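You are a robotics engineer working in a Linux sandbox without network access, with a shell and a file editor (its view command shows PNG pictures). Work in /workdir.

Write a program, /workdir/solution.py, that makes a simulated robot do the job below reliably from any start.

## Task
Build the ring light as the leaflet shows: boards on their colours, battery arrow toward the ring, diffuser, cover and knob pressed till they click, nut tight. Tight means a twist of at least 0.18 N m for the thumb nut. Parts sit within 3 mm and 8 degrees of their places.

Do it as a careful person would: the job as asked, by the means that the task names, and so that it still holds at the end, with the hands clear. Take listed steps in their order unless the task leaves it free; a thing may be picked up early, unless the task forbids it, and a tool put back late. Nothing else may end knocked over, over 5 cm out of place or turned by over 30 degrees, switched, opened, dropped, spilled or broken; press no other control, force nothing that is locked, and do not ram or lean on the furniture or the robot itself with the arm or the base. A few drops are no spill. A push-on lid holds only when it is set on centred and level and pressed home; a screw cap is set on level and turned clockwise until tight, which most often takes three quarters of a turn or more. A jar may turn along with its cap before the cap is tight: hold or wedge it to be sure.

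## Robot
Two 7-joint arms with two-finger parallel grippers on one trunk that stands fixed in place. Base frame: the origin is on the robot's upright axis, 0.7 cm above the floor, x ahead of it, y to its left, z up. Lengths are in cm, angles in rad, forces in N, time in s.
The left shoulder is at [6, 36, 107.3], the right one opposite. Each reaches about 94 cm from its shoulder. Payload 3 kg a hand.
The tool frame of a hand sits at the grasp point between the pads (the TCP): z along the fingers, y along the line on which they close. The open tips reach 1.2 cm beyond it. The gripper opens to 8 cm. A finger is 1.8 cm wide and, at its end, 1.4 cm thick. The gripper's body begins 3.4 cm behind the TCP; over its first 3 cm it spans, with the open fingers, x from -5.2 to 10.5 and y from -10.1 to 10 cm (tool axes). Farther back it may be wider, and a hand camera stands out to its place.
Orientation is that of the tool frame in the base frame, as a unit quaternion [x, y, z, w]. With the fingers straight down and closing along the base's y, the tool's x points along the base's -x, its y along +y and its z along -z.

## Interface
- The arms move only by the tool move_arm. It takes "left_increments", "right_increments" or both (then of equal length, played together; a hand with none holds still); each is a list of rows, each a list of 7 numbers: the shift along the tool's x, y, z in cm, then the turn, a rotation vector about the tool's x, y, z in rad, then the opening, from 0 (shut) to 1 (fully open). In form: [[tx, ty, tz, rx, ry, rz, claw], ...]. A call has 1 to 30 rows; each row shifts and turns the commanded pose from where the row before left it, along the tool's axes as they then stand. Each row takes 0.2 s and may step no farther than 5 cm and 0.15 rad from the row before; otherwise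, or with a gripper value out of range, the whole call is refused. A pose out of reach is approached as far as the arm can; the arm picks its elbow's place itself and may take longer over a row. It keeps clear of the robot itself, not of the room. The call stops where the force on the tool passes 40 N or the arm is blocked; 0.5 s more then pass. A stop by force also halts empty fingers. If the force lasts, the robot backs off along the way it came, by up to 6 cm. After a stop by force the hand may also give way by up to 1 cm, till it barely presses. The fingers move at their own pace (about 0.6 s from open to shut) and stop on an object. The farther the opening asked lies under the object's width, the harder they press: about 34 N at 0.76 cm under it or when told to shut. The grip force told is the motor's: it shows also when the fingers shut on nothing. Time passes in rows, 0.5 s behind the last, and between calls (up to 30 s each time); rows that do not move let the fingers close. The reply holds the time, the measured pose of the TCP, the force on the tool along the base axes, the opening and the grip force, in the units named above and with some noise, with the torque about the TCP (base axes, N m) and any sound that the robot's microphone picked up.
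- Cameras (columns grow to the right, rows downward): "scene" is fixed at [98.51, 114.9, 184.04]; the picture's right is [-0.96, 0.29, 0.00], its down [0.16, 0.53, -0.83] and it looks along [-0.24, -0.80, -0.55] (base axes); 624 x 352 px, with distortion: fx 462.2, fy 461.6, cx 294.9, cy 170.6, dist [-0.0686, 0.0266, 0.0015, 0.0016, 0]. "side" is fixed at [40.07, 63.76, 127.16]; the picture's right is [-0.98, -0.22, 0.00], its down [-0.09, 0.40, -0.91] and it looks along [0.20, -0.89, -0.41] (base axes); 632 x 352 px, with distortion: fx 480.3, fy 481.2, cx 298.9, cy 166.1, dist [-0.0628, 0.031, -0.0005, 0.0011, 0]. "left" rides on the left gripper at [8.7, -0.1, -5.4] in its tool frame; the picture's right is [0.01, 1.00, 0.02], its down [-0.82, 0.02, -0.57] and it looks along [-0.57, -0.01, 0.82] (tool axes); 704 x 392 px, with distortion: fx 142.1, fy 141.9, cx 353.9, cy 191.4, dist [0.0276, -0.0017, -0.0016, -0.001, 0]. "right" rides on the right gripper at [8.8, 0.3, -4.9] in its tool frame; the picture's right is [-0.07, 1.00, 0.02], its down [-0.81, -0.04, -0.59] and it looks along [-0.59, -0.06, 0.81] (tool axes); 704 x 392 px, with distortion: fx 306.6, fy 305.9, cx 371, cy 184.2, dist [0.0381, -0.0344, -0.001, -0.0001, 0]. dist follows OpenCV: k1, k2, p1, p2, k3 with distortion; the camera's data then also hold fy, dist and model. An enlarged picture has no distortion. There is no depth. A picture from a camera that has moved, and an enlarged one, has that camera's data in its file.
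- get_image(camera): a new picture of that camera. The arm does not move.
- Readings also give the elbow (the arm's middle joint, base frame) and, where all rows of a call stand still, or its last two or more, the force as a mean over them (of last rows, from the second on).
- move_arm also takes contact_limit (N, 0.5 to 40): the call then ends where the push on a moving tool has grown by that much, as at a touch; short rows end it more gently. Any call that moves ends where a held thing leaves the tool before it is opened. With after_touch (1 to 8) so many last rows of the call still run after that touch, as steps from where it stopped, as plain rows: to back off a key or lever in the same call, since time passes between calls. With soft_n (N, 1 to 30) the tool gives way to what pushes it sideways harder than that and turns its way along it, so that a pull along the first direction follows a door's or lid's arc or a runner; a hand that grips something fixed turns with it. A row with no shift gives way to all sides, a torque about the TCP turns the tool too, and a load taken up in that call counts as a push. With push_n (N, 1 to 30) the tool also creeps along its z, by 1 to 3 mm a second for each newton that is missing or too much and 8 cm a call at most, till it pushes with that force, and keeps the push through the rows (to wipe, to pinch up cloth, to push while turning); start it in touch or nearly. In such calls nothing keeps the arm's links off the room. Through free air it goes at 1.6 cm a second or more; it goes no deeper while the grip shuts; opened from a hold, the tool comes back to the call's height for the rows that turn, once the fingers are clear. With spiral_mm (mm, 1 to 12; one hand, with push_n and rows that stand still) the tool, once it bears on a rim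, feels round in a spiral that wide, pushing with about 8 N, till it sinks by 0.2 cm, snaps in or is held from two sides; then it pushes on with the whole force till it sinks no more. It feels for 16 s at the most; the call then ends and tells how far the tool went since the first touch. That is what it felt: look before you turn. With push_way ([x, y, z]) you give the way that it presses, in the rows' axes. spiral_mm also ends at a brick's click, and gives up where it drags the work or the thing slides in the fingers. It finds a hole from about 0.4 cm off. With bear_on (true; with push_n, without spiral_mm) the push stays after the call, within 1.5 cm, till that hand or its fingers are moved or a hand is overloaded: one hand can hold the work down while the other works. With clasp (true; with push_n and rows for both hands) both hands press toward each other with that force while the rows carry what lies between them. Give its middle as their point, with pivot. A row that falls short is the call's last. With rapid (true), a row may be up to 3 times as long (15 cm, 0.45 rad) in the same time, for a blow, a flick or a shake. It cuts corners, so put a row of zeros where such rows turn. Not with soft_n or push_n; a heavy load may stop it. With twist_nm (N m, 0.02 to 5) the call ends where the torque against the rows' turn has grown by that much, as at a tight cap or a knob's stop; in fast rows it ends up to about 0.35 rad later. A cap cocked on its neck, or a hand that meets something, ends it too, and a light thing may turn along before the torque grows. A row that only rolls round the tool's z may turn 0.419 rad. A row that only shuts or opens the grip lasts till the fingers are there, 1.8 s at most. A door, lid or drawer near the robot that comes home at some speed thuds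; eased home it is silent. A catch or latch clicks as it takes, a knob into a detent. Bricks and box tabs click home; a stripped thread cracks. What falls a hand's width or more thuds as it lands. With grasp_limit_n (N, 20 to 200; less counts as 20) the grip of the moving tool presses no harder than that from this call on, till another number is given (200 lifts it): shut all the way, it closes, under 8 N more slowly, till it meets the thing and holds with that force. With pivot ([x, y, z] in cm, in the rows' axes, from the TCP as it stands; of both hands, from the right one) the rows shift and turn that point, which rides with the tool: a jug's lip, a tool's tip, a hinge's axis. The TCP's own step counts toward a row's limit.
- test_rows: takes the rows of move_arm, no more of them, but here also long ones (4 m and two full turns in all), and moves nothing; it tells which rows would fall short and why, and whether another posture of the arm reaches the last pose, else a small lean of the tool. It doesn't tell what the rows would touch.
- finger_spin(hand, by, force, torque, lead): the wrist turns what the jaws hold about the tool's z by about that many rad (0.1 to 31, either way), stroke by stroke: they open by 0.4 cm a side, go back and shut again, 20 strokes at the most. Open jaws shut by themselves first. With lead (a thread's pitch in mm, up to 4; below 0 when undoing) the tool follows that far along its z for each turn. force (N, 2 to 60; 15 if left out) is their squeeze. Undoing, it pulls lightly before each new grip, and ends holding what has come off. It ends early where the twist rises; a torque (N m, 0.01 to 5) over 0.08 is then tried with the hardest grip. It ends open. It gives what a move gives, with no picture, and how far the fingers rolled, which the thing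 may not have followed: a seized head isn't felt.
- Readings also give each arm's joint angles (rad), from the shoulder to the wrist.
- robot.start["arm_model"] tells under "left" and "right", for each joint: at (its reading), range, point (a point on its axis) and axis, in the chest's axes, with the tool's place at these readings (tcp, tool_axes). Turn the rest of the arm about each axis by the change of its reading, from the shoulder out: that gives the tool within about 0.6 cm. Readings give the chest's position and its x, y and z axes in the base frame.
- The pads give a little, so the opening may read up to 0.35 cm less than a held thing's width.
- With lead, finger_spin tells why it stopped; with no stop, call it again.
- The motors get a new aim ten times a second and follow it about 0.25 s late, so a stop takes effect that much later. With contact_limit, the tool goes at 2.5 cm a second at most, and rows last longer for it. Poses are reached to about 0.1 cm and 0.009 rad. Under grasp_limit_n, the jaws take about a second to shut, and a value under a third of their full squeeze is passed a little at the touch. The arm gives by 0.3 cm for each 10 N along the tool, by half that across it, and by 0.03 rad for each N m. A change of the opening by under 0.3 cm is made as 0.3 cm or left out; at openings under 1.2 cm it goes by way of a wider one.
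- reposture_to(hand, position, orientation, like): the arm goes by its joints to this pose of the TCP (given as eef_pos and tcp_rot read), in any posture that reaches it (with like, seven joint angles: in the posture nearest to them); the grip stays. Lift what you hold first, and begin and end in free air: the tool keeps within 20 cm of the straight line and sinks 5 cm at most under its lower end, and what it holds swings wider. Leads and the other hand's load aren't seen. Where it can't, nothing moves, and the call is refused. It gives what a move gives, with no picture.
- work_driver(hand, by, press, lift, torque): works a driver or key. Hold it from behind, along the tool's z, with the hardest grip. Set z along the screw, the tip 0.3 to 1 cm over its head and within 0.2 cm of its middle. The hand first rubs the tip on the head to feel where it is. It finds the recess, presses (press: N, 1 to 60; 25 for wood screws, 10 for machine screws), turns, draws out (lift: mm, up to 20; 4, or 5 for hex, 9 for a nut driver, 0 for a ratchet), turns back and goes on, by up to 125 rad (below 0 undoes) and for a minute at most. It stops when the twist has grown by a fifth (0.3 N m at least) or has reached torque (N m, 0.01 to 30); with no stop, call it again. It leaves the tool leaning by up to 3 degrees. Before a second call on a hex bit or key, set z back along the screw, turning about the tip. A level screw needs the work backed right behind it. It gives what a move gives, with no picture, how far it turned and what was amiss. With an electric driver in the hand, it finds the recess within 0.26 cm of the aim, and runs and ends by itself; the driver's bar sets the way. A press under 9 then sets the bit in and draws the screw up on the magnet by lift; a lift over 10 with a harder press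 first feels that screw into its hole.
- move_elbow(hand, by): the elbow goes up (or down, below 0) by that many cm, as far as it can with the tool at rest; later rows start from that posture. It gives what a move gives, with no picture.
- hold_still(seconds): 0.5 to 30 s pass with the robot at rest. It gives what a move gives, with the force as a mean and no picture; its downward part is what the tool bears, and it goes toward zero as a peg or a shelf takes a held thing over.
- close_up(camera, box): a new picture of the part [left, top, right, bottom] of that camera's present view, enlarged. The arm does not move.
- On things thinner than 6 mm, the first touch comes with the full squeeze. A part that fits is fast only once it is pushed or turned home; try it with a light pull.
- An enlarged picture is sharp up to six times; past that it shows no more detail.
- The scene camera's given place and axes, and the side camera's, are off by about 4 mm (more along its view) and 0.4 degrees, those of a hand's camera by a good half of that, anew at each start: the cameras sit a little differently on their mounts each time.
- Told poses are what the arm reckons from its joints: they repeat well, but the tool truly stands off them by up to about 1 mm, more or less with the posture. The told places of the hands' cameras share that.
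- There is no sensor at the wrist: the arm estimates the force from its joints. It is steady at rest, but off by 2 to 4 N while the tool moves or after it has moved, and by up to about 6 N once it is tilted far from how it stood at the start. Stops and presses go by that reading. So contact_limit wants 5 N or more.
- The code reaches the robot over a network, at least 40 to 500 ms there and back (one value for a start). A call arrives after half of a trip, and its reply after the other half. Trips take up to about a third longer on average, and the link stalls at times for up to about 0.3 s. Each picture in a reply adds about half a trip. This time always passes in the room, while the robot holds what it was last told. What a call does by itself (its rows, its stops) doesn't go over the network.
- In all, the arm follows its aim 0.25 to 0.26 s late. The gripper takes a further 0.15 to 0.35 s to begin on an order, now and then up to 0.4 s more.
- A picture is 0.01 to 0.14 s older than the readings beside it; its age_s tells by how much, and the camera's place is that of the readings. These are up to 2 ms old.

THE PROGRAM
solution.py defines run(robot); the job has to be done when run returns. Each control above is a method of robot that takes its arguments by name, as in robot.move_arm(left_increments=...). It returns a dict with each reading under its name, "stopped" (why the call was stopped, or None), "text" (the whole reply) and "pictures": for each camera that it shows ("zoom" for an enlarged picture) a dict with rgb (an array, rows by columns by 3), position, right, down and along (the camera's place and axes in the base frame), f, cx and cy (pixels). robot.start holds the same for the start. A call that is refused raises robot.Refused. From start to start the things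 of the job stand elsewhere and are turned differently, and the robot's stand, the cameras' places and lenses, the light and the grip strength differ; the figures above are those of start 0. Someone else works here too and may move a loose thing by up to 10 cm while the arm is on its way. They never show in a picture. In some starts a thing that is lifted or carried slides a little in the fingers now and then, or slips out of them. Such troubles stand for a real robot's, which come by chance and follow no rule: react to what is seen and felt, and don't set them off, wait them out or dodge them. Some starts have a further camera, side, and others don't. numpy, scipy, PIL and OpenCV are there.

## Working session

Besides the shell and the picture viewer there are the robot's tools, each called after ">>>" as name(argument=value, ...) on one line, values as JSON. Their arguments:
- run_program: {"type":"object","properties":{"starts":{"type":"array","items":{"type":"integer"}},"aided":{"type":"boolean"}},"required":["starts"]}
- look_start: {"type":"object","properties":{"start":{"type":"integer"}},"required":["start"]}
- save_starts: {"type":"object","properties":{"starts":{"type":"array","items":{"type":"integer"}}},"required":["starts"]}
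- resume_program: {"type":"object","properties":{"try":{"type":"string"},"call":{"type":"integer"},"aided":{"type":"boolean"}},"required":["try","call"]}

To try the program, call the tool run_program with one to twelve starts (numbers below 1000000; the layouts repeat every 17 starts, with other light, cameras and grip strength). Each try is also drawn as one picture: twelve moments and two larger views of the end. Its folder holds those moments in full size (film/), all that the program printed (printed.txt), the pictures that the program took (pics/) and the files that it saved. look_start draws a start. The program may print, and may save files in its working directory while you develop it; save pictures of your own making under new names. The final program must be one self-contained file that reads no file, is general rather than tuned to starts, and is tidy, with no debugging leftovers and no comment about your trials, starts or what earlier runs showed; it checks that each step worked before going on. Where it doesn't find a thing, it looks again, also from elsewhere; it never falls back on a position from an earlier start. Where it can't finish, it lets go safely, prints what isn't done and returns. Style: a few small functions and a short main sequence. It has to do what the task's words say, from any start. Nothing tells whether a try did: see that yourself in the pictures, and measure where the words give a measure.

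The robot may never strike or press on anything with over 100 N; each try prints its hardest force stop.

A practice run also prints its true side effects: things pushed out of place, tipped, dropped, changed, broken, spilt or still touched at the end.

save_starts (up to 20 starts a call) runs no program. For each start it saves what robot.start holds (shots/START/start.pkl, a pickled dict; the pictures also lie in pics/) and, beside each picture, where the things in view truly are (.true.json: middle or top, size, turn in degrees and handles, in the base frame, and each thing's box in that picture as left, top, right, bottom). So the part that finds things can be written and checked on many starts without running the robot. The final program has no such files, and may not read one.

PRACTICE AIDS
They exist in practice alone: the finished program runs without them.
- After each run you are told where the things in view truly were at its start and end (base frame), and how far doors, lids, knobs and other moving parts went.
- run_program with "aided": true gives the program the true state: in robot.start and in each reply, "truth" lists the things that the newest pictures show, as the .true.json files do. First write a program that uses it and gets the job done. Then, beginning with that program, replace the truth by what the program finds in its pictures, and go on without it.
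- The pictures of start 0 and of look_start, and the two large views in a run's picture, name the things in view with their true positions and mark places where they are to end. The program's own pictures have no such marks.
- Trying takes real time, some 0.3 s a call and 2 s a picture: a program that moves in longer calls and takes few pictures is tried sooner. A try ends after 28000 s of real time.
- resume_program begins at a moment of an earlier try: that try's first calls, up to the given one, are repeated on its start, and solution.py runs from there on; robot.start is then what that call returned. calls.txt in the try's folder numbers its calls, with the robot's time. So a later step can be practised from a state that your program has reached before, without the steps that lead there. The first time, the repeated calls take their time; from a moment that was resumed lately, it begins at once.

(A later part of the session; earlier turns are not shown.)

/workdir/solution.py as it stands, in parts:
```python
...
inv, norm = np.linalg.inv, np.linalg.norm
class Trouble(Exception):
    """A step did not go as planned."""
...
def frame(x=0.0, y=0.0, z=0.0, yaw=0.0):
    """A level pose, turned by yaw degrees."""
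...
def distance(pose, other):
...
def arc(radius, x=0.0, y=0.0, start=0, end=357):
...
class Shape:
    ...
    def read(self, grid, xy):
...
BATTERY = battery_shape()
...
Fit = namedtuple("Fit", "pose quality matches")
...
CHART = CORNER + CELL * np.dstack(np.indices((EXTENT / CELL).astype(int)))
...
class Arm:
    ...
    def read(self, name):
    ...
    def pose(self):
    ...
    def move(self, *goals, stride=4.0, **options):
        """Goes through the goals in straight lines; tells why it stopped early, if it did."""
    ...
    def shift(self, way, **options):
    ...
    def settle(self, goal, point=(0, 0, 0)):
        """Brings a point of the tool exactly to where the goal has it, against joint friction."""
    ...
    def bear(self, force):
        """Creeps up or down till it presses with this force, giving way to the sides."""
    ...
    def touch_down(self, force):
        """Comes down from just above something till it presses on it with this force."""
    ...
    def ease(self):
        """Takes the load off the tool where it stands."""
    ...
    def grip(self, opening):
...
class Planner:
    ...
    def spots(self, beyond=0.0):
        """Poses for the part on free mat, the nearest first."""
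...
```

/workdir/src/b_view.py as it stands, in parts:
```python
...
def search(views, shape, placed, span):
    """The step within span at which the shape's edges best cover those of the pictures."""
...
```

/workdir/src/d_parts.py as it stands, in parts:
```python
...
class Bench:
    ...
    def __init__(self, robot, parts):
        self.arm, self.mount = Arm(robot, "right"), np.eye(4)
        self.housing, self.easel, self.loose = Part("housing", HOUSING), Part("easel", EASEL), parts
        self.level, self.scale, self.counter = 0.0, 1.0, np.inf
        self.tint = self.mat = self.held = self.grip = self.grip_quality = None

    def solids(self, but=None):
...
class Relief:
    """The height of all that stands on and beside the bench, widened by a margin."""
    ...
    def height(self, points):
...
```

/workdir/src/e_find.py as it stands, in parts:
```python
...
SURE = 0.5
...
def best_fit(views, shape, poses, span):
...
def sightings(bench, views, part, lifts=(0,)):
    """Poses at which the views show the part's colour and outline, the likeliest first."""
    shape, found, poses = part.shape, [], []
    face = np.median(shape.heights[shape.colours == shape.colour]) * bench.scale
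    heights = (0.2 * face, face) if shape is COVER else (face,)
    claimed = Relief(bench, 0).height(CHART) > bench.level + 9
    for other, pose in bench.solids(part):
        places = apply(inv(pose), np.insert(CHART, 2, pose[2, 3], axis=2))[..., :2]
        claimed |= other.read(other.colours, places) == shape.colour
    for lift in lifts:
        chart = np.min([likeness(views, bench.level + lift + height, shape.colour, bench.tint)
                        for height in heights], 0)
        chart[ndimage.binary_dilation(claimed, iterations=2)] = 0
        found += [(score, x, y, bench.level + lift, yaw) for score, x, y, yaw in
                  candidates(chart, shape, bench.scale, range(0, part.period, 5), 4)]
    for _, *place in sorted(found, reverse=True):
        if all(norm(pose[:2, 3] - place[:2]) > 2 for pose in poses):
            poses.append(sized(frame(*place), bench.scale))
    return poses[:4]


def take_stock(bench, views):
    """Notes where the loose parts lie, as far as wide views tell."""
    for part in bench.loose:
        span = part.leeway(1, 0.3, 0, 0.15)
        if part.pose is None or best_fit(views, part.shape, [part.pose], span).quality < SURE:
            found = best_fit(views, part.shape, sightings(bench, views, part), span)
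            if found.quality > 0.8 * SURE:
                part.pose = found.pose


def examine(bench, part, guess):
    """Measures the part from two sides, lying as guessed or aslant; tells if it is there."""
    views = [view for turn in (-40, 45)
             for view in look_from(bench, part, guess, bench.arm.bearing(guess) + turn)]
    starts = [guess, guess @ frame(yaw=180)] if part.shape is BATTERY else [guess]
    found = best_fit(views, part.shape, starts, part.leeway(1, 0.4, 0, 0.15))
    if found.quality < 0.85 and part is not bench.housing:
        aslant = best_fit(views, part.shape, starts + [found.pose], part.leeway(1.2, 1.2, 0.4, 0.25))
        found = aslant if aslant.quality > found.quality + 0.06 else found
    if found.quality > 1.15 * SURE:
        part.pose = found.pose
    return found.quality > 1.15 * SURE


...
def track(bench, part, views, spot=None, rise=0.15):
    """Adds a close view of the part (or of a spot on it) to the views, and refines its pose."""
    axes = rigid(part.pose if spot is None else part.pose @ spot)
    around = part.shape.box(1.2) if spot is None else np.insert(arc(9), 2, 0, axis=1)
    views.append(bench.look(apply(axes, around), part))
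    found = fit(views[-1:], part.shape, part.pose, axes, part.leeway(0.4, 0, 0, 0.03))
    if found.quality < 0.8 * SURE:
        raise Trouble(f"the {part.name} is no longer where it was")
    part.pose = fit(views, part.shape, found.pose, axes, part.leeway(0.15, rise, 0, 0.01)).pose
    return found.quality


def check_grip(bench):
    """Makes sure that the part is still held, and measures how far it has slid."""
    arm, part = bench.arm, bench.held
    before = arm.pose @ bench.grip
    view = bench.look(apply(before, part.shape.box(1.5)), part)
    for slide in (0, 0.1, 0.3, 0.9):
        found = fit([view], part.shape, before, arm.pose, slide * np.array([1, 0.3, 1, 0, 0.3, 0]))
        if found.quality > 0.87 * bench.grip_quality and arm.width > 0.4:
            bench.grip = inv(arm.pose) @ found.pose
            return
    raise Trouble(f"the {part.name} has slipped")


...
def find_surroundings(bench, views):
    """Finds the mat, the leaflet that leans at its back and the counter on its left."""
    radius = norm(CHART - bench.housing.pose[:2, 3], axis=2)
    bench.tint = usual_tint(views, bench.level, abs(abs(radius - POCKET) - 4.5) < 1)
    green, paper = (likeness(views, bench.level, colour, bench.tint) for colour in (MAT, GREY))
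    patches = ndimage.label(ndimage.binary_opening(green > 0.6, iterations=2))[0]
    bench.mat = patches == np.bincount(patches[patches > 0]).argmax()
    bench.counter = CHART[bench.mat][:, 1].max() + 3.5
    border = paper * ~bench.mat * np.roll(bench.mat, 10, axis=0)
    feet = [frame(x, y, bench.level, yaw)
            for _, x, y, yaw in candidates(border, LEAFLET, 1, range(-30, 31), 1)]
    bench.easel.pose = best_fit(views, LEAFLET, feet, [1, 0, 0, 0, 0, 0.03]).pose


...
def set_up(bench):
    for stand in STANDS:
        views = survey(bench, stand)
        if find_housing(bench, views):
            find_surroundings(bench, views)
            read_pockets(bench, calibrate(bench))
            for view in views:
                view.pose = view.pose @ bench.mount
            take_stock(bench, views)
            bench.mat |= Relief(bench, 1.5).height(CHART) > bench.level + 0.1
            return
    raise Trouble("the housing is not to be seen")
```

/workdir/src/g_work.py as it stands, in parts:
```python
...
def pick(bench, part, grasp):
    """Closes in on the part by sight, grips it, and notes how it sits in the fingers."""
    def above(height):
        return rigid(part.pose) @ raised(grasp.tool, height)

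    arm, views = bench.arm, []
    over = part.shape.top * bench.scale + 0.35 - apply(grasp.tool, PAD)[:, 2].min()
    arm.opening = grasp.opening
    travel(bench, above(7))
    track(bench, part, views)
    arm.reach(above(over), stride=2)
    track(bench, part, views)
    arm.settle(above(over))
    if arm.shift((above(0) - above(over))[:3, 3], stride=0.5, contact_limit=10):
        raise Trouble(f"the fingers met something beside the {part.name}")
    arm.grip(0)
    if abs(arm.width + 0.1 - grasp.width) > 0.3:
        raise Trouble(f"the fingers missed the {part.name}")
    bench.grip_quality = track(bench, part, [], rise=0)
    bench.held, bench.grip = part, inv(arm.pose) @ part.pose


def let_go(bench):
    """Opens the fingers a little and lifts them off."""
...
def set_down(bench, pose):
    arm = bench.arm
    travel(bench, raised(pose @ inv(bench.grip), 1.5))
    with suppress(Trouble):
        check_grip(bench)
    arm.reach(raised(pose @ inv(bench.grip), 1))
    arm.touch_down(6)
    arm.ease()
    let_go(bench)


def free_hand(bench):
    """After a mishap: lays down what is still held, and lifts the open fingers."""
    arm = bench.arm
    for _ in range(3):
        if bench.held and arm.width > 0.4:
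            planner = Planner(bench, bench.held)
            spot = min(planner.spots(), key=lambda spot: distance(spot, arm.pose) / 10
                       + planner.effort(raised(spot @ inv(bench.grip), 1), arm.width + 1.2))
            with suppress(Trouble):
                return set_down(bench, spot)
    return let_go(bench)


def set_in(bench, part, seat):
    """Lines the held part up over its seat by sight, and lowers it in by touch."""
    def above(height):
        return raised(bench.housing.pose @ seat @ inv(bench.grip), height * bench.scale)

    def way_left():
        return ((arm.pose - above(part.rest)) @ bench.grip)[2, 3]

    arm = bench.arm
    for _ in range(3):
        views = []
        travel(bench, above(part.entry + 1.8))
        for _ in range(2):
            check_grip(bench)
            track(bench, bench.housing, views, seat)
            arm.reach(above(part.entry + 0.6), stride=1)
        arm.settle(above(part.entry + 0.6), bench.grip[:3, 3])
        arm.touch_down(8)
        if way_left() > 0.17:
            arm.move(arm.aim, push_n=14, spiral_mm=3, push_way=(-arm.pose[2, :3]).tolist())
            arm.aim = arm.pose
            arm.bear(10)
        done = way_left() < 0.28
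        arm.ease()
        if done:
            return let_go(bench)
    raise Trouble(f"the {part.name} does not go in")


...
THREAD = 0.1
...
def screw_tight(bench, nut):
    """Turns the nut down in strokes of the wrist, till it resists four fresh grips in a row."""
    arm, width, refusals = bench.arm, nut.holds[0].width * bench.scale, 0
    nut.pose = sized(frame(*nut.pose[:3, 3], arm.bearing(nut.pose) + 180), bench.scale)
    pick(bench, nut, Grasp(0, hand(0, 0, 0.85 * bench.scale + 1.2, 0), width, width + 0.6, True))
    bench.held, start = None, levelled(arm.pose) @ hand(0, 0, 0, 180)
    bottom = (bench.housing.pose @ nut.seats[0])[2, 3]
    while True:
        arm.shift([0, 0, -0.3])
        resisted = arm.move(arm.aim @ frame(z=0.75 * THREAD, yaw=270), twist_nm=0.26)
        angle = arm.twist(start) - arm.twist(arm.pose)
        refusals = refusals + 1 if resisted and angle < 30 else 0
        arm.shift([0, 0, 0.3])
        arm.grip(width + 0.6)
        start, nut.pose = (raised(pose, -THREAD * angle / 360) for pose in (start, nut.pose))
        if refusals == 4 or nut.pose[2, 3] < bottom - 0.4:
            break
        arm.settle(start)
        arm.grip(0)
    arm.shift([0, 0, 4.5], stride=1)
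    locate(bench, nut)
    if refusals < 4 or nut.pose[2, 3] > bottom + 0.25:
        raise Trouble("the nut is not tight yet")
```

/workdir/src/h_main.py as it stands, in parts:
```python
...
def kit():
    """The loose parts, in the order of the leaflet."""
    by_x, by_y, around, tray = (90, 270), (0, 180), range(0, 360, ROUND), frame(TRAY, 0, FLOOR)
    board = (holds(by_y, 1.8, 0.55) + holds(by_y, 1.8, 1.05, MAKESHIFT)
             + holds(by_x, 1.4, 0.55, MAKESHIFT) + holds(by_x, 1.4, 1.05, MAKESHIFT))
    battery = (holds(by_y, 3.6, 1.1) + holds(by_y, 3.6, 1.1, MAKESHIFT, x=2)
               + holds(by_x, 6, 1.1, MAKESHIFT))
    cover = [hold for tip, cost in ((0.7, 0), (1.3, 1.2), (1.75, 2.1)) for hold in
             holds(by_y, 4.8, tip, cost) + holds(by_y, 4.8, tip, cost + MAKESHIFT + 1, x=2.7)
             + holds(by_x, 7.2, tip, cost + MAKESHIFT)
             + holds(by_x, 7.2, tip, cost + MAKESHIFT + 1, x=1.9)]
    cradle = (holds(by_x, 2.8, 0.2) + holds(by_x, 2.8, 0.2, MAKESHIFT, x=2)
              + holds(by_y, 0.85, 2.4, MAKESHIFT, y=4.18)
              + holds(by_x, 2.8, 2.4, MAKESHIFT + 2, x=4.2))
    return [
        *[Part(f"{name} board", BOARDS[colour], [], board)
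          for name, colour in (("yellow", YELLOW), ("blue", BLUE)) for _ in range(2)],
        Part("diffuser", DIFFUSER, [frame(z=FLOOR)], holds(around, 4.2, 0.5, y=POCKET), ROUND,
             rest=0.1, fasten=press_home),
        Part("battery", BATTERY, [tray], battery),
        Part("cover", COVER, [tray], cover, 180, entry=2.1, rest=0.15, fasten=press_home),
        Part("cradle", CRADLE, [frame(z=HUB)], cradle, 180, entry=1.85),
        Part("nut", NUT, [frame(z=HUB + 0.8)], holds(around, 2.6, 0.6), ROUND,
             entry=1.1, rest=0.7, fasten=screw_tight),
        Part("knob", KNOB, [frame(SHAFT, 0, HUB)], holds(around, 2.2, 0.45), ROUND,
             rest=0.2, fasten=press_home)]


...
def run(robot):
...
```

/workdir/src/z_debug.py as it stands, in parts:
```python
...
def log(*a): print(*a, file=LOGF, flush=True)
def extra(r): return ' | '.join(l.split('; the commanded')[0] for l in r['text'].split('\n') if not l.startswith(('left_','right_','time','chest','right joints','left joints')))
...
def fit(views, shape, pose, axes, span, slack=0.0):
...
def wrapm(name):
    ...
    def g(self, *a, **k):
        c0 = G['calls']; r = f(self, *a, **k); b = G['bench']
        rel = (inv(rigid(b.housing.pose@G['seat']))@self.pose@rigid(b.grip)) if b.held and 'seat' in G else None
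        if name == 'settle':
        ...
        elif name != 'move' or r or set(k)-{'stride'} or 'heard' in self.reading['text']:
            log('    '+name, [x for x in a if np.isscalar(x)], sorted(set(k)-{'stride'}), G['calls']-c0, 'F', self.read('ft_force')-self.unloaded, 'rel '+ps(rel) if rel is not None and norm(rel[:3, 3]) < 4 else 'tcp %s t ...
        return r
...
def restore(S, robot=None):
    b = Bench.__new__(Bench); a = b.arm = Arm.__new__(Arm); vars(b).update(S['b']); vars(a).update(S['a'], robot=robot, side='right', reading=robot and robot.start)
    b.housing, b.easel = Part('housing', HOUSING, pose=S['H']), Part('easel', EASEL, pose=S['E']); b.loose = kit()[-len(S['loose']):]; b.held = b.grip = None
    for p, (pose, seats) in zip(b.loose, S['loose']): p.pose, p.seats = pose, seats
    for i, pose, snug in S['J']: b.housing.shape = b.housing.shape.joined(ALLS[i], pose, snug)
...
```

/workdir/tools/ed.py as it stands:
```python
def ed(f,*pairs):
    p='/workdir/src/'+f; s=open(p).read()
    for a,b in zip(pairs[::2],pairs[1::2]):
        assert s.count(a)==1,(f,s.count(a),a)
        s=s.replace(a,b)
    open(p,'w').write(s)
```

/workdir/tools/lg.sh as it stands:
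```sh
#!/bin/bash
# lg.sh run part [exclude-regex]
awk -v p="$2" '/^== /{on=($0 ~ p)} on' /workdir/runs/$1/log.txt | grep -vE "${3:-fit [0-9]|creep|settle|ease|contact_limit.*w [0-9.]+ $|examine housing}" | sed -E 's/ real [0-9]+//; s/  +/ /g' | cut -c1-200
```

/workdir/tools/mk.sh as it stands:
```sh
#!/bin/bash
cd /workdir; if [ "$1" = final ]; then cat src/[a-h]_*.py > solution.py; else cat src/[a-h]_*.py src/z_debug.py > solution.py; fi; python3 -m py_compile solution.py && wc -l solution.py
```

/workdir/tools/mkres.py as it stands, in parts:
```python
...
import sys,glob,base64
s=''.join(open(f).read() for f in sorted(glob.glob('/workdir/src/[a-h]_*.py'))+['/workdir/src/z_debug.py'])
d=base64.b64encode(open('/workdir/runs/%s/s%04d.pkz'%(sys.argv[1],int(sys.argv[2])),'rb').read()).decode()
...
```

```bash
cd /workdir && cat > tools/ins.py <<'EOF'
import re,glob,collections,sys
D=collections.defaultdict(list)
for f in sorted(sum([glob.glob('/workdir/runs/%s*/log.txt'%a) for a in sys.argv[1:]],[])):
    part=None; st=f.split('start')[1].split('/')[0]
    for l in open(f):
        if l.startswith('== '): part=l[3:].split(' call')[0].split()[-1]
        if l.startswith('  set_in'): D[part].append(' %s:'%st)
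        m=re.search(r'(bear|move) \[.*rel \[(\S+) (\S+) (\S+) ',l)
        if m and (m[1]=='bear' or 'spiral' in l) and D[part]: D[part].append(('S' if 'spiral' in l else '')+m[4].replace('0.','.')+',')
for p,v in D.items(): print(p,''.join(v))
EOF
python3 tools/ins.py 018 019 020
```

```text
board  1:.03, 1:-.10, 1:.10, 1:1.06,S.12, 2:-.04, 2:.02, 2:.04, 2:.07, 4:.04, 4:-.03, 4:.08, 4:.08, 5:.00, 5:-.02, 5:.02, 5:.14, 0:.04, 0:-.03, 0: 0:.16, 0:.20, 3:.05, 3:-.02, 3:.20, 3:.24, 6:.04, 6:-.02, 6:.07, 6:.10, 8:-.00, 8:.10, 8:.08, 8:.27, 10:.02, 10: 10:-.01, 10:.04, 10:.10, 12:.04, 12: 12:.09, 12: 12: 12: 12: 12:.16, 12:.14, 15:.07, 15:.08, 15:.14, 15: 15: 15: 15: 15: 15: 15: 15: 15: 7:.06, 7:.01, 7: 7: 7: 7: 7: 7: 7: 7: 7:
diffuser  1:.06, 2:.09, 4:.04, 5:.93,S.29, 0:.03, 3:.05, 6:.09, 8:.83,S.33,.33, 10:.92,S.54,.54, 12:1.00,S.66,.67, 12:.11,
battery  1:.41, 2:-.02, 4:.31, 5:.07, 0:.23, 3:.36, 6:.05, 8:.26, 12:.12,
cover  0:.11, 3: 6:.80,S-.07,-.07, 8:.08, 12:.14,
cradle  0: 6:2.50,S2.44,2.44, 8:.01, 12:.01,
nut  8:.92,S.50,.50, 12:.49,
knob  8: 8:.74,S-.09,-.09,
```

```bash
cd /workdir && tools/lg.sh 019_start8 knob 'creep|ease|examine v|stock' | tail -32 | cut -c1-260; grep -h -i -A6 "knob" runs/01[01]*/printed.txt | cut -c1-200 | head -30; tools/lg.sh 019_start6 cover | tail -8 | cut -c1-260
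```

```text
 bear [6] [] 6 F [-1.3 -0.2 5.3] tcp [ 77.7 -40.32 77.94] tw 66 Mz 0.23 w 1.91 
 examine housing [72.55 -15.43 76.12 y-72.2 t0.0] -> True [72.49 -15.43 76.12 y-69.1 t0.0] call 788 t=1240
 examine knob [77.52 -39.97 76.08 y92.7 t0.3] -> True [77.61 -40.10 76.13 y92.7 t0.3] call 792 t=1250
 seat_taken None [5.47 -4.29 -1.39 y161.8 t0.3]
 pick knob pitch -0 w 2.05 open 3.25 h 1.62 twist 51 stretch 63.6 call 792 t=1250
 fit 233 track v1 dof2 q0.92 n212 mm [-0.3 0.5 0. ] deg [-0. 0. -0.]
 fit 234 track v1 dof3 q0.92 n212 mm [-0.1 0. 0.1] deg [-0. 0. -0.]
 fit 235 track v1 dof2 q0.87 n205 mm [-0.6 -0.1 -0. ] deg [-0. 0. -0.]
 fit 236 track v2 dof3 q0.89 n417 mm [ 1.1 0. -0.9] deg [-0. -0. 0.]
 settle 1 [-0.32 -0.03 -0.4 ]
 move [] ['contact_limit'] 1 F [ 0.6 1.8 -0.5] tcp [ 77.61 -40.08 77.73] tw 51 Mz 0.05 w 3.22 
 fit 237 track v1 dof2 q0.75 n142 mm [ 1.2 -0.3 0. ] deg [-0. -0. 0.]
 fit 238 track v1 dof2 q0.75 n141 mm [-0. 0. 0.] deg [-0. -0. 0.]
 picked w 1.96 F 40
 set_in twist 64 stretch 65.1 call 800 t=1262
 fit 239 check_grip v1 dof0 q0.50 n143 mm [-0. 0. -0.] deg [0. 0. 0.]
 fit 240 check_grip v1 dof4 q0.82 n144 mm [ 0.3 0. -0.6] deg [ 0. -1.3 0. ]
 fit 241 track v1 dof3 q0.91 n127 mm [-0.2 1. 0. ] deg [-0. -0. 0.]
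 fit 242 track v1 dof4 q0.90 n126 mm [-0.7 0. 0.8] deg [-0. -0. -0.]
 fit 243 check_grip v1 dof0 q0.64 n142 mm [ 0. -0. 0.] deg [-0. -0. -0.]
 fit 244 check_grip v1 dof4 q0.92 n143 mm [ 0.5 0.1 -0. ] deg [0. 0.5 0. ]
 fit 245 track v1 dof3 q0.92 n75 mm [-0.5 0.1 0. ] deg [ 0. -0. 0.]
 fit 246 track v2 dof4 q0.90 n201 mm [ 0.2 -0.1 0.1] deg [ 0. -0. -0.1]
 settle 6 [-0.07 -0.66 -0.03]
 bear [8] [] 4 F [-5.9 2. 7.8] rel [0.09 -0.04 0.74 y0.0 t0.5] 
 move [] ['push_n', 'push_way', 'spiral_mm'] 1 F [ 0.3 -0.5 1. ] rel [0.10 0.09 -0.09 y0.0 t0.8] the right tool went since the first touch: [-0.13, -0.05, -0.82] | heard: snap | stopped in row 1 (righ
 bear [10] [] 3 F [-4.9 -1.3 9.8] rel [0.10 0.08 -0.09 y0.0 t0.9] 
 examine housing [72.45 -15.57 76.21 y-69.2 t0.0] -> True [72.48 -15.46 76.09 y-69.5 t0.0] call 831 t=1298
 examine knob [79.28 -34.03 77.42 y110.8 t0.8] -> True [79.36 -34.04 77.48 y110.8 t0.8] call 835 t=1306
 seat_taken 0 [0.05 -0.06 0.09 y-179.7 t0.8]
 press_home call 835 t=1306
END call 836 t=1312
 picked w 4.60 F 38
 set_in twist 28 stretch 60.4 call 393 t=540
 bear [8] [] 7 F [-1.1 0.2 6.9] rel [0.02 -0.07 0.80 y0.2 t0.4] 
 move [] ['push_n', 'push_way', 'spiral_mm'] 1 F [ 2.6 -0.5 1.5] rel [0.03 0.09 -0.07 y1.0 t1.1] the right tool went since the first touch: [-0.12, 0.14, -0.88] | heard: snap | stopped in row 1 (right
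 bear [10] [] 2 F [-1.8 -1.3 9.5] rel [0.03 0.09 -0.07 y1.0 t1.1] 
 examine cover [75.29 -24.06 77.12 y83.4 t1.1] -> True [75.29 -24.11 77.16 y82.7 t1.1] call 425 t=579
 seat_taken 0 [0.02 -0.01 -0.03 y-179.6 t1.1]
 press_home call 425 t=579
```

```bash
cd /workdir && grep -n "truth" runs/017_start34/solution.py | head -5; PYTHONPATH=tools python3 - <<'EOF'
from ed import ed
ed('e_find.py','''    for slide in (0, 0.1, 0.3, 0.9):
        found = fit([view], part.shape, before, arm.pose, slide * np.array([1, 0.3, 1, 0, 0.3, 0]))
        if found.quality > 0.87 * bench.grip_quality and arm.width > 0.4:
            bench.grip = inv(arm.pose) @ found.pose
            return
    raise Trouble(f"the {part.name} has slipped")
''','''    best = Fit(None, SURE, [])
    for slide in (0, 0.1, 0.3, 0.9):
        found = fit([view], part.shape, before, arm.pose, slide * np.array([1, 0.3, 1, 0, 0.3, 0]))
        best = found if found.quality > best.quality + 0.04 else best
    if best.pose is None or arm.width < 0.4:
        raise Trouble(f"the {part.name} has slipped")
    bench.grip = inv(arm.pose) @ best.pose
''','''0.15, rise, 0, 0.01)).pose
    return found.quality
''','''0.15, rise, 0, 0.01)).pose
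''','''    claimed = Relief(bench, 0).height(CHART) > bench.level + 9
''','''    claimed = Relief(bench, 0).height(CHART) > bench.level + 9
    claimed |= norm(CHART - bench.arm.shoulder[:2], axis=2) > 98
''','''        chart[ndimage.binary_dilation(claimed, iterations=2)] = 0
''','''        chart[ndimage.binary_dilation(claimed, iterations=2)] = 0
        chart[~bench.mat] *= 0.6
''','''            found = best_fit(views, part.shape, sightings(bench, views, part), span)
            if found.quality > 0.8 * SURE:
                part.pose = found.pose
''','''            fits = (best_fit(views, part.shape, [guess], span) for guess in sightings(bench, views, part))
            part.pose = next((found.pose for found in fits if found.quality > 0.8 * SURE), part.pose)
''','''    starts = [guess, guess @ frame(yaw=180)] if part.shape is BATTERY else [guess]
    found = best_fit(views, part.shape, starts, part.leeway(1, 0.4, 0, 0.15))
    if found.quality < 0.85 and part is not bench.housing:
        aslant = best_fit(views, part.shape, starts + [found.pose], part.leeway(1.2, 1.2, 0.4, 0.25))
        found = aslant if aslant.quality > found.quality + 0.06 else found
''','''    ends = [guess, guess @ frame(yaw=180)] if part.shape is BATTERY else [guess]
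    found = best_fit(views, part.shape, ends, part.leeway(1, 0.4, 0, 0.15))
    turns = [guess @ frame(yaw=turn) for turn in range(0, part.period, 30)]
    for starts, leeway in ((turns, (1.8, 0.4, 0, 0.3)), (ends, (1.2, 1.2, 0.4, 0.25))):
        if 0.2 < found.quality < 0.85 and part is not bench.housing:
            other = best_fit(views, part.shape, starts + [found.pose], part.leeway(*leeway))
            found = other if other.quality > found.quality + 0.06 else found
''','lying as guessed or aslant; tells','as guessed, turned or aslant; tells','''    bench.mat = patches == np.bincount(patches[patches > 0]).argmax()
    bench.counter = CHART[bench.mat][:, 1].max() + 3.5
    border = paper * ~bench.mat * np.roll(bench.mat, 10, axis=0)
''','''    bare = patches == np.bincount(patches[patches > 0]).argmax()
    corners = cv2.boxPoints(cv2.minAreaRect(cv2.findNonZero(np.uint8(bare))))
    bench.mat = cv2.fillPoly(np.uint8(bare), [np.int32(corners)], 1) > 0
    bench.counter = CHART[bare][:, 1].max() + 3.5
    border = paper * ~bare * np.roll(bare, 10, axis=0)
''','''            bench.mat |= Relief(bench, 1.5).height(CHART) > bench.level + 0.1
''','')
ed('d_parts.py','''        self.tint = self.mat = self.held = self.grip = self.grip_quality = None
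''','''        self.mat, self.tint = np.ones(CHART.shape[:2], bool), None
        self.held = self.grip = self.taken_from = None
''')
ed('g_work.py','''    bench.grip_quality = track(bench, part, [], rise=0)
    bench.held, bench.grip = part, inv(arm.pose) @ part.pose
''','''    track(bench, part, [], rise=0)
    bench.held, bench.grip, bench.taken_from = part, inv(arm.pose) @ part.pose, part.pose
''','''            spot = min(planner.spots(), key=lambda spot: distance(spot, arm.pose) / 10
''','''            spot = min([*planner.spots(), bench.taken_from],
                       key=lambda spot: distance(spot, arm.pose) / 10 + 5 * spot[2, 3]
''','''    def way_left():
        return ((arm.pose - above(part.rest)) @ bench.grip)[2, 3]

    arm = bench.arm
''','''    def is_in():
        way_left = ((arm.pose - above(part.rest)) @ bench.grip)[2, 3]
        arm.ease()
        return way_left < 0.22

    arm = bench.arm
''','''        arm.settle(above(part.entry + 0.6), bench.grip[:3, 3])
        arm.touch_down(8)
        if way_left() > 0.17:
            arm.move(arm.aim, push_n=14, spiral_mm=3, push_way=(-arm.pose[2, :3]).tolist())
            arm.aim = arm.pose
            arm.bear(10)
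        done = way_left() < 0.28
        arm.ease()
        if done:
            return let_go(bench)
''','''        for offset in [(0, 0), *arc(0.1)[[60, 100, 20, 80, 0, 40]], (0, 0)]:
            arm.settle(frame(*offset) @ above(part.entry + 0.5), bench.grip[:3, 3])
            arm.touch_down(8)
            if is_in():
                return let_go(bench)
        arm.move(arm.aim, push_n=14, spiral_mm=3, push_way=(-arm.pose[2, :3]).tolist())
        arm.bear(10)
        if is_in():
            return let_go(bench)
''','''        arm.shift([0, 0, -0.3])
        resisted = arm.move(arm.aim @ frame(z=0.75 * THREAD, yaw=270), twist_nm=0.26)
''','''        arm.bear(12)
        resisted = arm.move(arm.aim @ frame(yaw=235), push_n=12, twist_nm=0.28)
''','''        arm.shift([0, 0, 0.3])
''','''        arm.ease()
''','''    """Turns the nut down in strokes of the wrist, till it resists four fresh grips in a row."""
''','''    """Turns the nut down in strokes of the wrist, till it resists four fresh grips in a row.

    The hand presses down meanwhile, so that the housing does not turn along.
    """
''','''    if arm.shift((above(0)''','''    arm.unloaded = arm.read("ft_force")
    if arm.shift((above(0)''')
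ed('h_main.py','rest=0.7','rest=0.55')
ed('z_debug.py',"extra(self.reading)[:150])","extra(self.reading)[:150], *([(t['name'][-5:], t['yaw'], t['foot_top_z'][0]) for t in self.reading.get('truth', []) if 'housing' in t['name'] or 'nut' in t['name']] if 'twist_nm' in k else []))",
"b.held = b.grip = None","b.held = b.grip = b.taken_from = None")
EOF
python3 tools/mkres.py 020_start12 1286 2; sed -n '1285,1287p' runs/020_start12/calls.txt; grep -n "call 1286" runs/020_start12/log.txt | cut -c1-200
```

```text
544:    return [(t['centre'],t['yaw'],t['tilt'],t['foot_top_z']) for t in robot.get_image(camera='right')['truth'] if any(n in t['name'] for n in names)]
1285 2244.8 s move_arm
1286 2244.9 s close_up
1287 2248.9 s move_arm
874:  examine housing [75.44 -16.00 75.82 y-80.1 t0.0] -> True [75.36 -15.82 75.85 y-79.7 t0.0] call 1286 t=2245 real 2498
```

```bash
cd /workdir && PYTHONPATH=tools python3 - <<'EOF'
from ed import ed
ed('z_debug.py',"self.reading.get('truth', [])","self.robot.get_image(camera='right').get('truth', [])")
EOF
python3 tools/mkres.py 020_start12 1286 2
```

```text
(no output)
```

>>> resume_program(try="020_start12", call=1286, aided=true)

```text
start 12: the program ran to its end; ended at 2612 s after 250 calls; force stops 0; side effects: none; picture: runs/021_start12/film.png
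truly, at the start (base frame, cm): ring light housing middle [76.9, -21.7, 77.4], turned -81.0 degrees; yellow light board middle [70.6, -53.4, 76.7], turned -125.0 degrees; blue light board middle [61.3, -55.0, 76.7], turned 78.0 degrees; yellow light board middle [77.8, -56.1, 76.7], turned -131.0 degrees; blue light board middle [87.8, -53.5, 76.7], turned -92.0 degrees; battery pack middle [62.8, -39.1, 76.8], turned 56.0 degrees; phone cradle middle [61.7, -6.5, 77.7], turned 91.0 degrees; battery cover middle [86.6, -34.4, 77.0], turned 91.0 degrees; diffuser ring middle [75.7, 8.8, 76.9], turned -54.0 degrees; thumb nut middle [59.8, -27.5, 76.6], turned -13.0 degrees; dimmer knob middle [85.7, -44.5, 76.6], turned 131.0 degrees
truly, at the end (base frame, cm): ring light housing middle [76.8, -21.8, 77.4], turned -77.0 degrees; yellow light board middle [82.4, -14.6, 77.6], turned -77.0 degrees; blue light board middle [77.1, -22.9, 77.6], turned -167.0 degrees; yellow light board middle [68.7, -17.7, 77.6], turned 103.0 degrees; blue light board middle [73.9, -9.2, 77.6], turned 12.0 degrees; battery pack middle [78.8, -30.0, 77.8], turned -77.0 degrees; phone cradle middle [75.5, -16.2, 79.0], turned 103.0 degrees; battery cover middle [78.7, -30.0, 78.0], turned 103.0 degrees; diffuser ring middle [75.5, -16.1, 77.8], turned -50.0 degrees; thumb nut middle [75.5, -16.1, 78.6], turned -71.0 degrees; dimmer knob middle [80.0, -35.3, 77.9], turned -131.0 degrees; green backdrop board middle [83.5, -21.2, 75.4], turned -89.0 degrees; ring light leaflet middle [100.0, -21.0, 88.9], turned -89.0 degrees; pair of orange shorts middle [71.4, 43.4, 94.9], its own corners (two of the hem, then the upper outer ends) [[67.2, 44.4, 91.7], [67.7, 32.5, 91.7], [78.6, 31.5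, 92.0], [81.1, 45.6, 91.8]], the middle of its top edge [73.7, 35.7, 91.7], 18% lying open; grey backdrop board middle [87.0, -22.6, 42.4], turned -89.0 degrees; square post middle [64.9, -22.6, 44.0], turned 40.0 degrees
```

```bash
cd /workdir; grep -vE "fit [0-9]|settle" runs/021_start12/log.txt | sed -E "s/ real [0-9]+//; s/  +/ /g; s/\(right hand\): the torque grew by the amount asked//; s/\['push_n', 'twist_nm'\]/T/" | cut -c1-230
```

```text
== nut call 1286 t=2245
 examine housing [75.36 -15.82 75.85 y-79.7 t0.0] -> True [75.40 -15.82 75.87 y-79.7 t0.0] call 1290 t=2253
 examine nut [75.49 -15.97 78.35 y-5.0 t0.2] -> True [75.45 -15.83 78.27 y-5.0 t0.2] call 1294 t=2261
 seat_taken 0 [0.02 0.05 0.39 y74.7 t0.2]
 screw call 1294 t=2261
 pick nut pitch -0 w 2.41 open 3.01 h 1.99 twist 135 stretch 63.8 call 1294 t=2261
 move [] ['contact_limit'] 1 F [0.5 1. 2.4] tcp [ 75.51 -15.87 80.34] tw 135 Mz -0.01 w 3.01 
 picked w 2.33 F 38
 bear [12] [] 3 F [-3.6 0.6 11.8] tcp [ 75.5 -15.85 80.34] tw 135 Mz 0.01 w 2.33 
 move [] T 1 F [-3.6 -0.8 11.6] tcp [ 75.49 -15.85 80.25] tw -100 Mz -0.07 w 2.33 ('using', -80.0, 75.9) ('b nut', 107.0, 78.3)
 ease [] [] 2 F [0.7 0. 1. ] tcp [ 75.49 -15.85 80.25] tw -100 Mz -0.07 w 2.33 
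 bear [12] [] 2 F [-5.1 -0.6 11.2] tcp [ 75.47 -15.85 80.26] tw 135 Mz -0.10 w 2.33 
 move [] T 1 F [-4.7 -0.2 11.1] tcp [ 75.54 -15.87 80.17] tw -99 Mz -0.11 w 2.33 ('using', -80.0, 75.9) ('b nut', -127.0, 78.3)
 ease [] [] 2 F [2.2 1.8 1.6] tcp [ 75.53 -15.88 80.17] tw -99 Mz -0.11 w 2.33 
 bear [12] [] 3 F [-4.6 -1.3 11.3] tcp [ 75.52 -15.83 80.15] tw 135 Mz -0.12 w 2.29 
 move [] T 1 F [-5.6 -0.4 13.2] tcp [ 75.45 -15.8 79.95] tw -100 Mz -0.01 w 2.26 ('using', -80.0, 75.9) ('b nut', 6.0, 78.2)
 ease [] [] 2 F [3. 1.1 1.6] tcp [ 75.43 -15.81 79.95] tw -100 Mz 0.04 w 2.26 
 bear [12] [] 3 F [-4.9 -1.4 11. ] tcp [ 75.54 -15.77 80.17] tw 135 Mz -0.13 w 2.29 
 move [] T 1 F [-5.6 -0.4 13.3] tcp [ 75.45 -15.73 80.06] tw -100 Mz -0.07 w 2.29 ('using', -80.0, 75.9) ('b nut', 128.0, 78.1)
 ease [] [] 2 F [-1. 1. 1.9] tcp [ 75.45 -15.74 80.06] tw -100 Mz -0.07 w 2.29 
 bear [12] [] 4 F [-4.3 -1.2 11.8] tcp [ 75.47 -15.82 80.09] tw 135 Mz 0.02 w 2.29 
 move [] T 1 F [-2.1 1.1 13.3] tcp [ 75.52 -15.84 79.93] tw -100 Mz -0.16 w 2.29 ('using', -80.0, 75.9) ('b nut', -112.0, 78.1)
 ease [] [] 2 F [2.9 2.1 0.7] tcp [ 75.52 -15.84 79.93] tw -100 Mz -0.16 w 2.29 
 bear [12] [] 4 F [-4.4 -0.6 12.4] tcp [ 75.49 -15.86 79.92] tw 135 Mz 0.03 w 2.29 
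 move [] T 1 F [-1.1 1.6 13.2] tcp [ 75.53 -15.86 79.76] tw -100 Mz -0.17 w 2.26 ('using', -80.0, 75.9) ('b nut', 9.0, 78.0)
 ease [] [] 2 F [1.1 1.1 1.6] tcp [ 75.53 -15.86 79.77] tw -99 Mz -0.14 w 2.26 
 bear [12] [] 3 F [-4.8 -0.8 11.4] tcp [ 75.54 -15.91 79.96] tw 135 Mz 0.10 w 2.29 
 move [] T 1 F [-3.9 -0.8 13.4] tcp [ 75.55 -15.89 79.76] tw -100 Mz -0.11 w 2.29 ('using', -80.0, 75.9) ('b nut', 128.0, 77.9)
 ease [] [] 3 F [0.2 0.2 1.7] tcp [ 75.53 -15.9 79.76] tw -100 Mz -0.10 w 2.29 
 bear [12] [] 3 F [-3.7 -2. 11.5] tcp [ 75.49 -15.84 79.9 ] tw 135 Mz 0.04 w 2.29 
 move [] T 1 F [ 0.1 0.3 -0.2] tcp [ 75.56 -15.84 79.67] tw -63 Mz -0.08 w 2.29 stopped in row 27  ('using', -80.0, 75.9) ('b nut', -72.0, 77.9)
 ease [] [] 0 F [ 0.1 0.3 -0.2] tcp [ 75.56 -15.84 79.67] tw -63 Mz -0.08 w 2.29 stopped in row 27 
 bear [12] [] 3 F [-4.9 -0.3 10.9] tcp [ 75.49 -15.86 79.81] tw 135 Mz 0.03 w 2.33 
 move [] T 1 F [-0.1 1. 1.6] tcp [ 75.55 -15.87 79.65] tw 119 Mz -0.09 w 2.26 stopped in row 4  ('using', -79.0, 75.9) ('b nut', -74.0, 77.9)
 ease [] [] 0 F [-0.1 1. 1.6] tcp [ 75.55 -15.87 79.65] tw 119 Mz -0.09 w 2.26 stopped in row 4 
 bear [12] [] 3 F [-3.5 -0.7 11.7] tcp [ 75.57 -15.9 79.84] tw 135 Mz -0.28 w 2.33 
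 move [] T 1 F [-0.7 1.5 2. ] tcp [ 75.59 -15.93 79.69] tw 121 Mz -0.01 w 2.26 stopped in row 3  ('using', -78.0, 75.9) ('b nut', -72.0, 77.9)
 ease [] [] 0 F [-0.7 1.5 2. ] tcp [ 75.59 -15.93 79.69] tw 121 Mz -0.01 w 2.26 stopped in row 3 
 bear [12] [] 3 F [-5.9 -2.1 11.6] tcp [ 75.46 -15.85 79.75] tw 135 Mz -0.12 w 2.33 
 move [] T 1 F [0.5 0.3 0.6] tcp [ 75.68 -15.85 79.67] tw 119 Mz 0.14 w 2.26 stopped in row 4  ('using', -78.0, 75.9) ('b nut', -73.0, 77.9)
 ease [] [] 0 F [0.5 0.3 0.6] tcp [ 75.68 -15.85 79.67] tw 119 Mz 0.14 w 2.26 stopped in row 4 
 bear [12] [] 4 F [-4.5 1.3 11.8] tcp [ 75.52 -15.83 79.77] tw 135 Mz -0.09 w 2.33 
 move [] T 1 F [-0.4 -0.4 2.4] tcp [ 75.63 -15.84 79.66] tw 121 Mz -0.10 w 2.26 stopped in row 3  ('using', -77.0, 75.9) ('b nut', -71.0, 77.9)
 ease [] [] 1 F [ 2.1 -2.4 2. ] tcp [ 75.63 -15.84 79.66] tw 121 Mz -0.04 w 2.26 
 examine nut [75.50 -15.87 77.83 y-163.8 t0.0] -> True [75.44 -16.11 77.82 y-163.8 t0.0] call 1459 t=2513
== knob call 1459 t=2513
 examine housing [75.40 -15.82 75.87 y-79.7 t0.0] -> True [75.38 -16.10 75.89 y-76.6 t0.0] call 1463 t=2522
 examine knob [85.66 -44.28 75.79 y5.0 t0.0] -> True [85.82 -44.41 75.72 y5.0 t0.0] call 1467 t=2530
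 seat_taken None [11.11 3.86 -1.58 y81.6 t0.0]
 pick knob pitch -18 w 2.04 open 3.24 h 1.84 twist -34 stretch 66.7 call 1467 t=2530
 move [] ['contact_limit'] 1 F [-0.4 0.5 -0.2] tcp [ 85.54 -44.47 77.61] tw -34 Mz -0.01 w 3.22 
 picked w 1.92 F 37
 set_in twist 58 stretch 67.5 call 1480 t=2546
 bear [8] [] 6 F [-2.5 1.1 7. ] rel [0.05 -0.02 0.11 y0.2 t0.2] 
 ease [] [] 2 F [0.3 0.9 1. ] rel [0.04 0.02 0.19 y0.1 t0.3] 
 examine housing [75.50 -16.17 75.82 y-76.9 t0.0] -> True [75.39 -16.12 75.84 y-76.6 t0.0] call 1510 t=2580
 examine knob [79.94 -35.28 77.31 y103.3 t0.3] -> True [79.92 -35.24 77.20 y103.3 t0.3] call 1514 t=2588
 seat_taken 0 [-0.02 0.00 0.07 y179.9 t0.3]
 press_home call 1514 t=2588
 bear [12] [] 5 F [-3.2 -0.3 11.9] tcp [ 79.95 -35.22 80.01] tw -32 Mz -0.06 w 0.00 
 bear [18] [] 2 F [-5.1 0.1 17.1] tcp [ 79.96 -35.22 80. ] tw -32 Mz -0.07 w 0.00 
 move [] [] 1 F [-4.5 -1.6 19.2] tcp [ 79.93 -35.23 79.92] tw -32 Mz -0.04 w 0.00 heard: snap
 bear [24] [] 2 F [-7.1 0. 22.7] tcp [ 79.94 -35.23 79.92] tw -32 Mz -0.04 w 0.00 
 ease [] [] 3 F [ 1.1 -0.1 1. ] tcp [ 79.85 -35.22 79.9 ] tw -32 Mz -0.08 w 0.00 
END call 1536 t=2612
```

```bash
cd /workdir && sed -i 's/twist_nm=0.28/twist_nm=0.26/' src/g_work.py
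tools/mk.sh
```

```text
1349 solution.py
```

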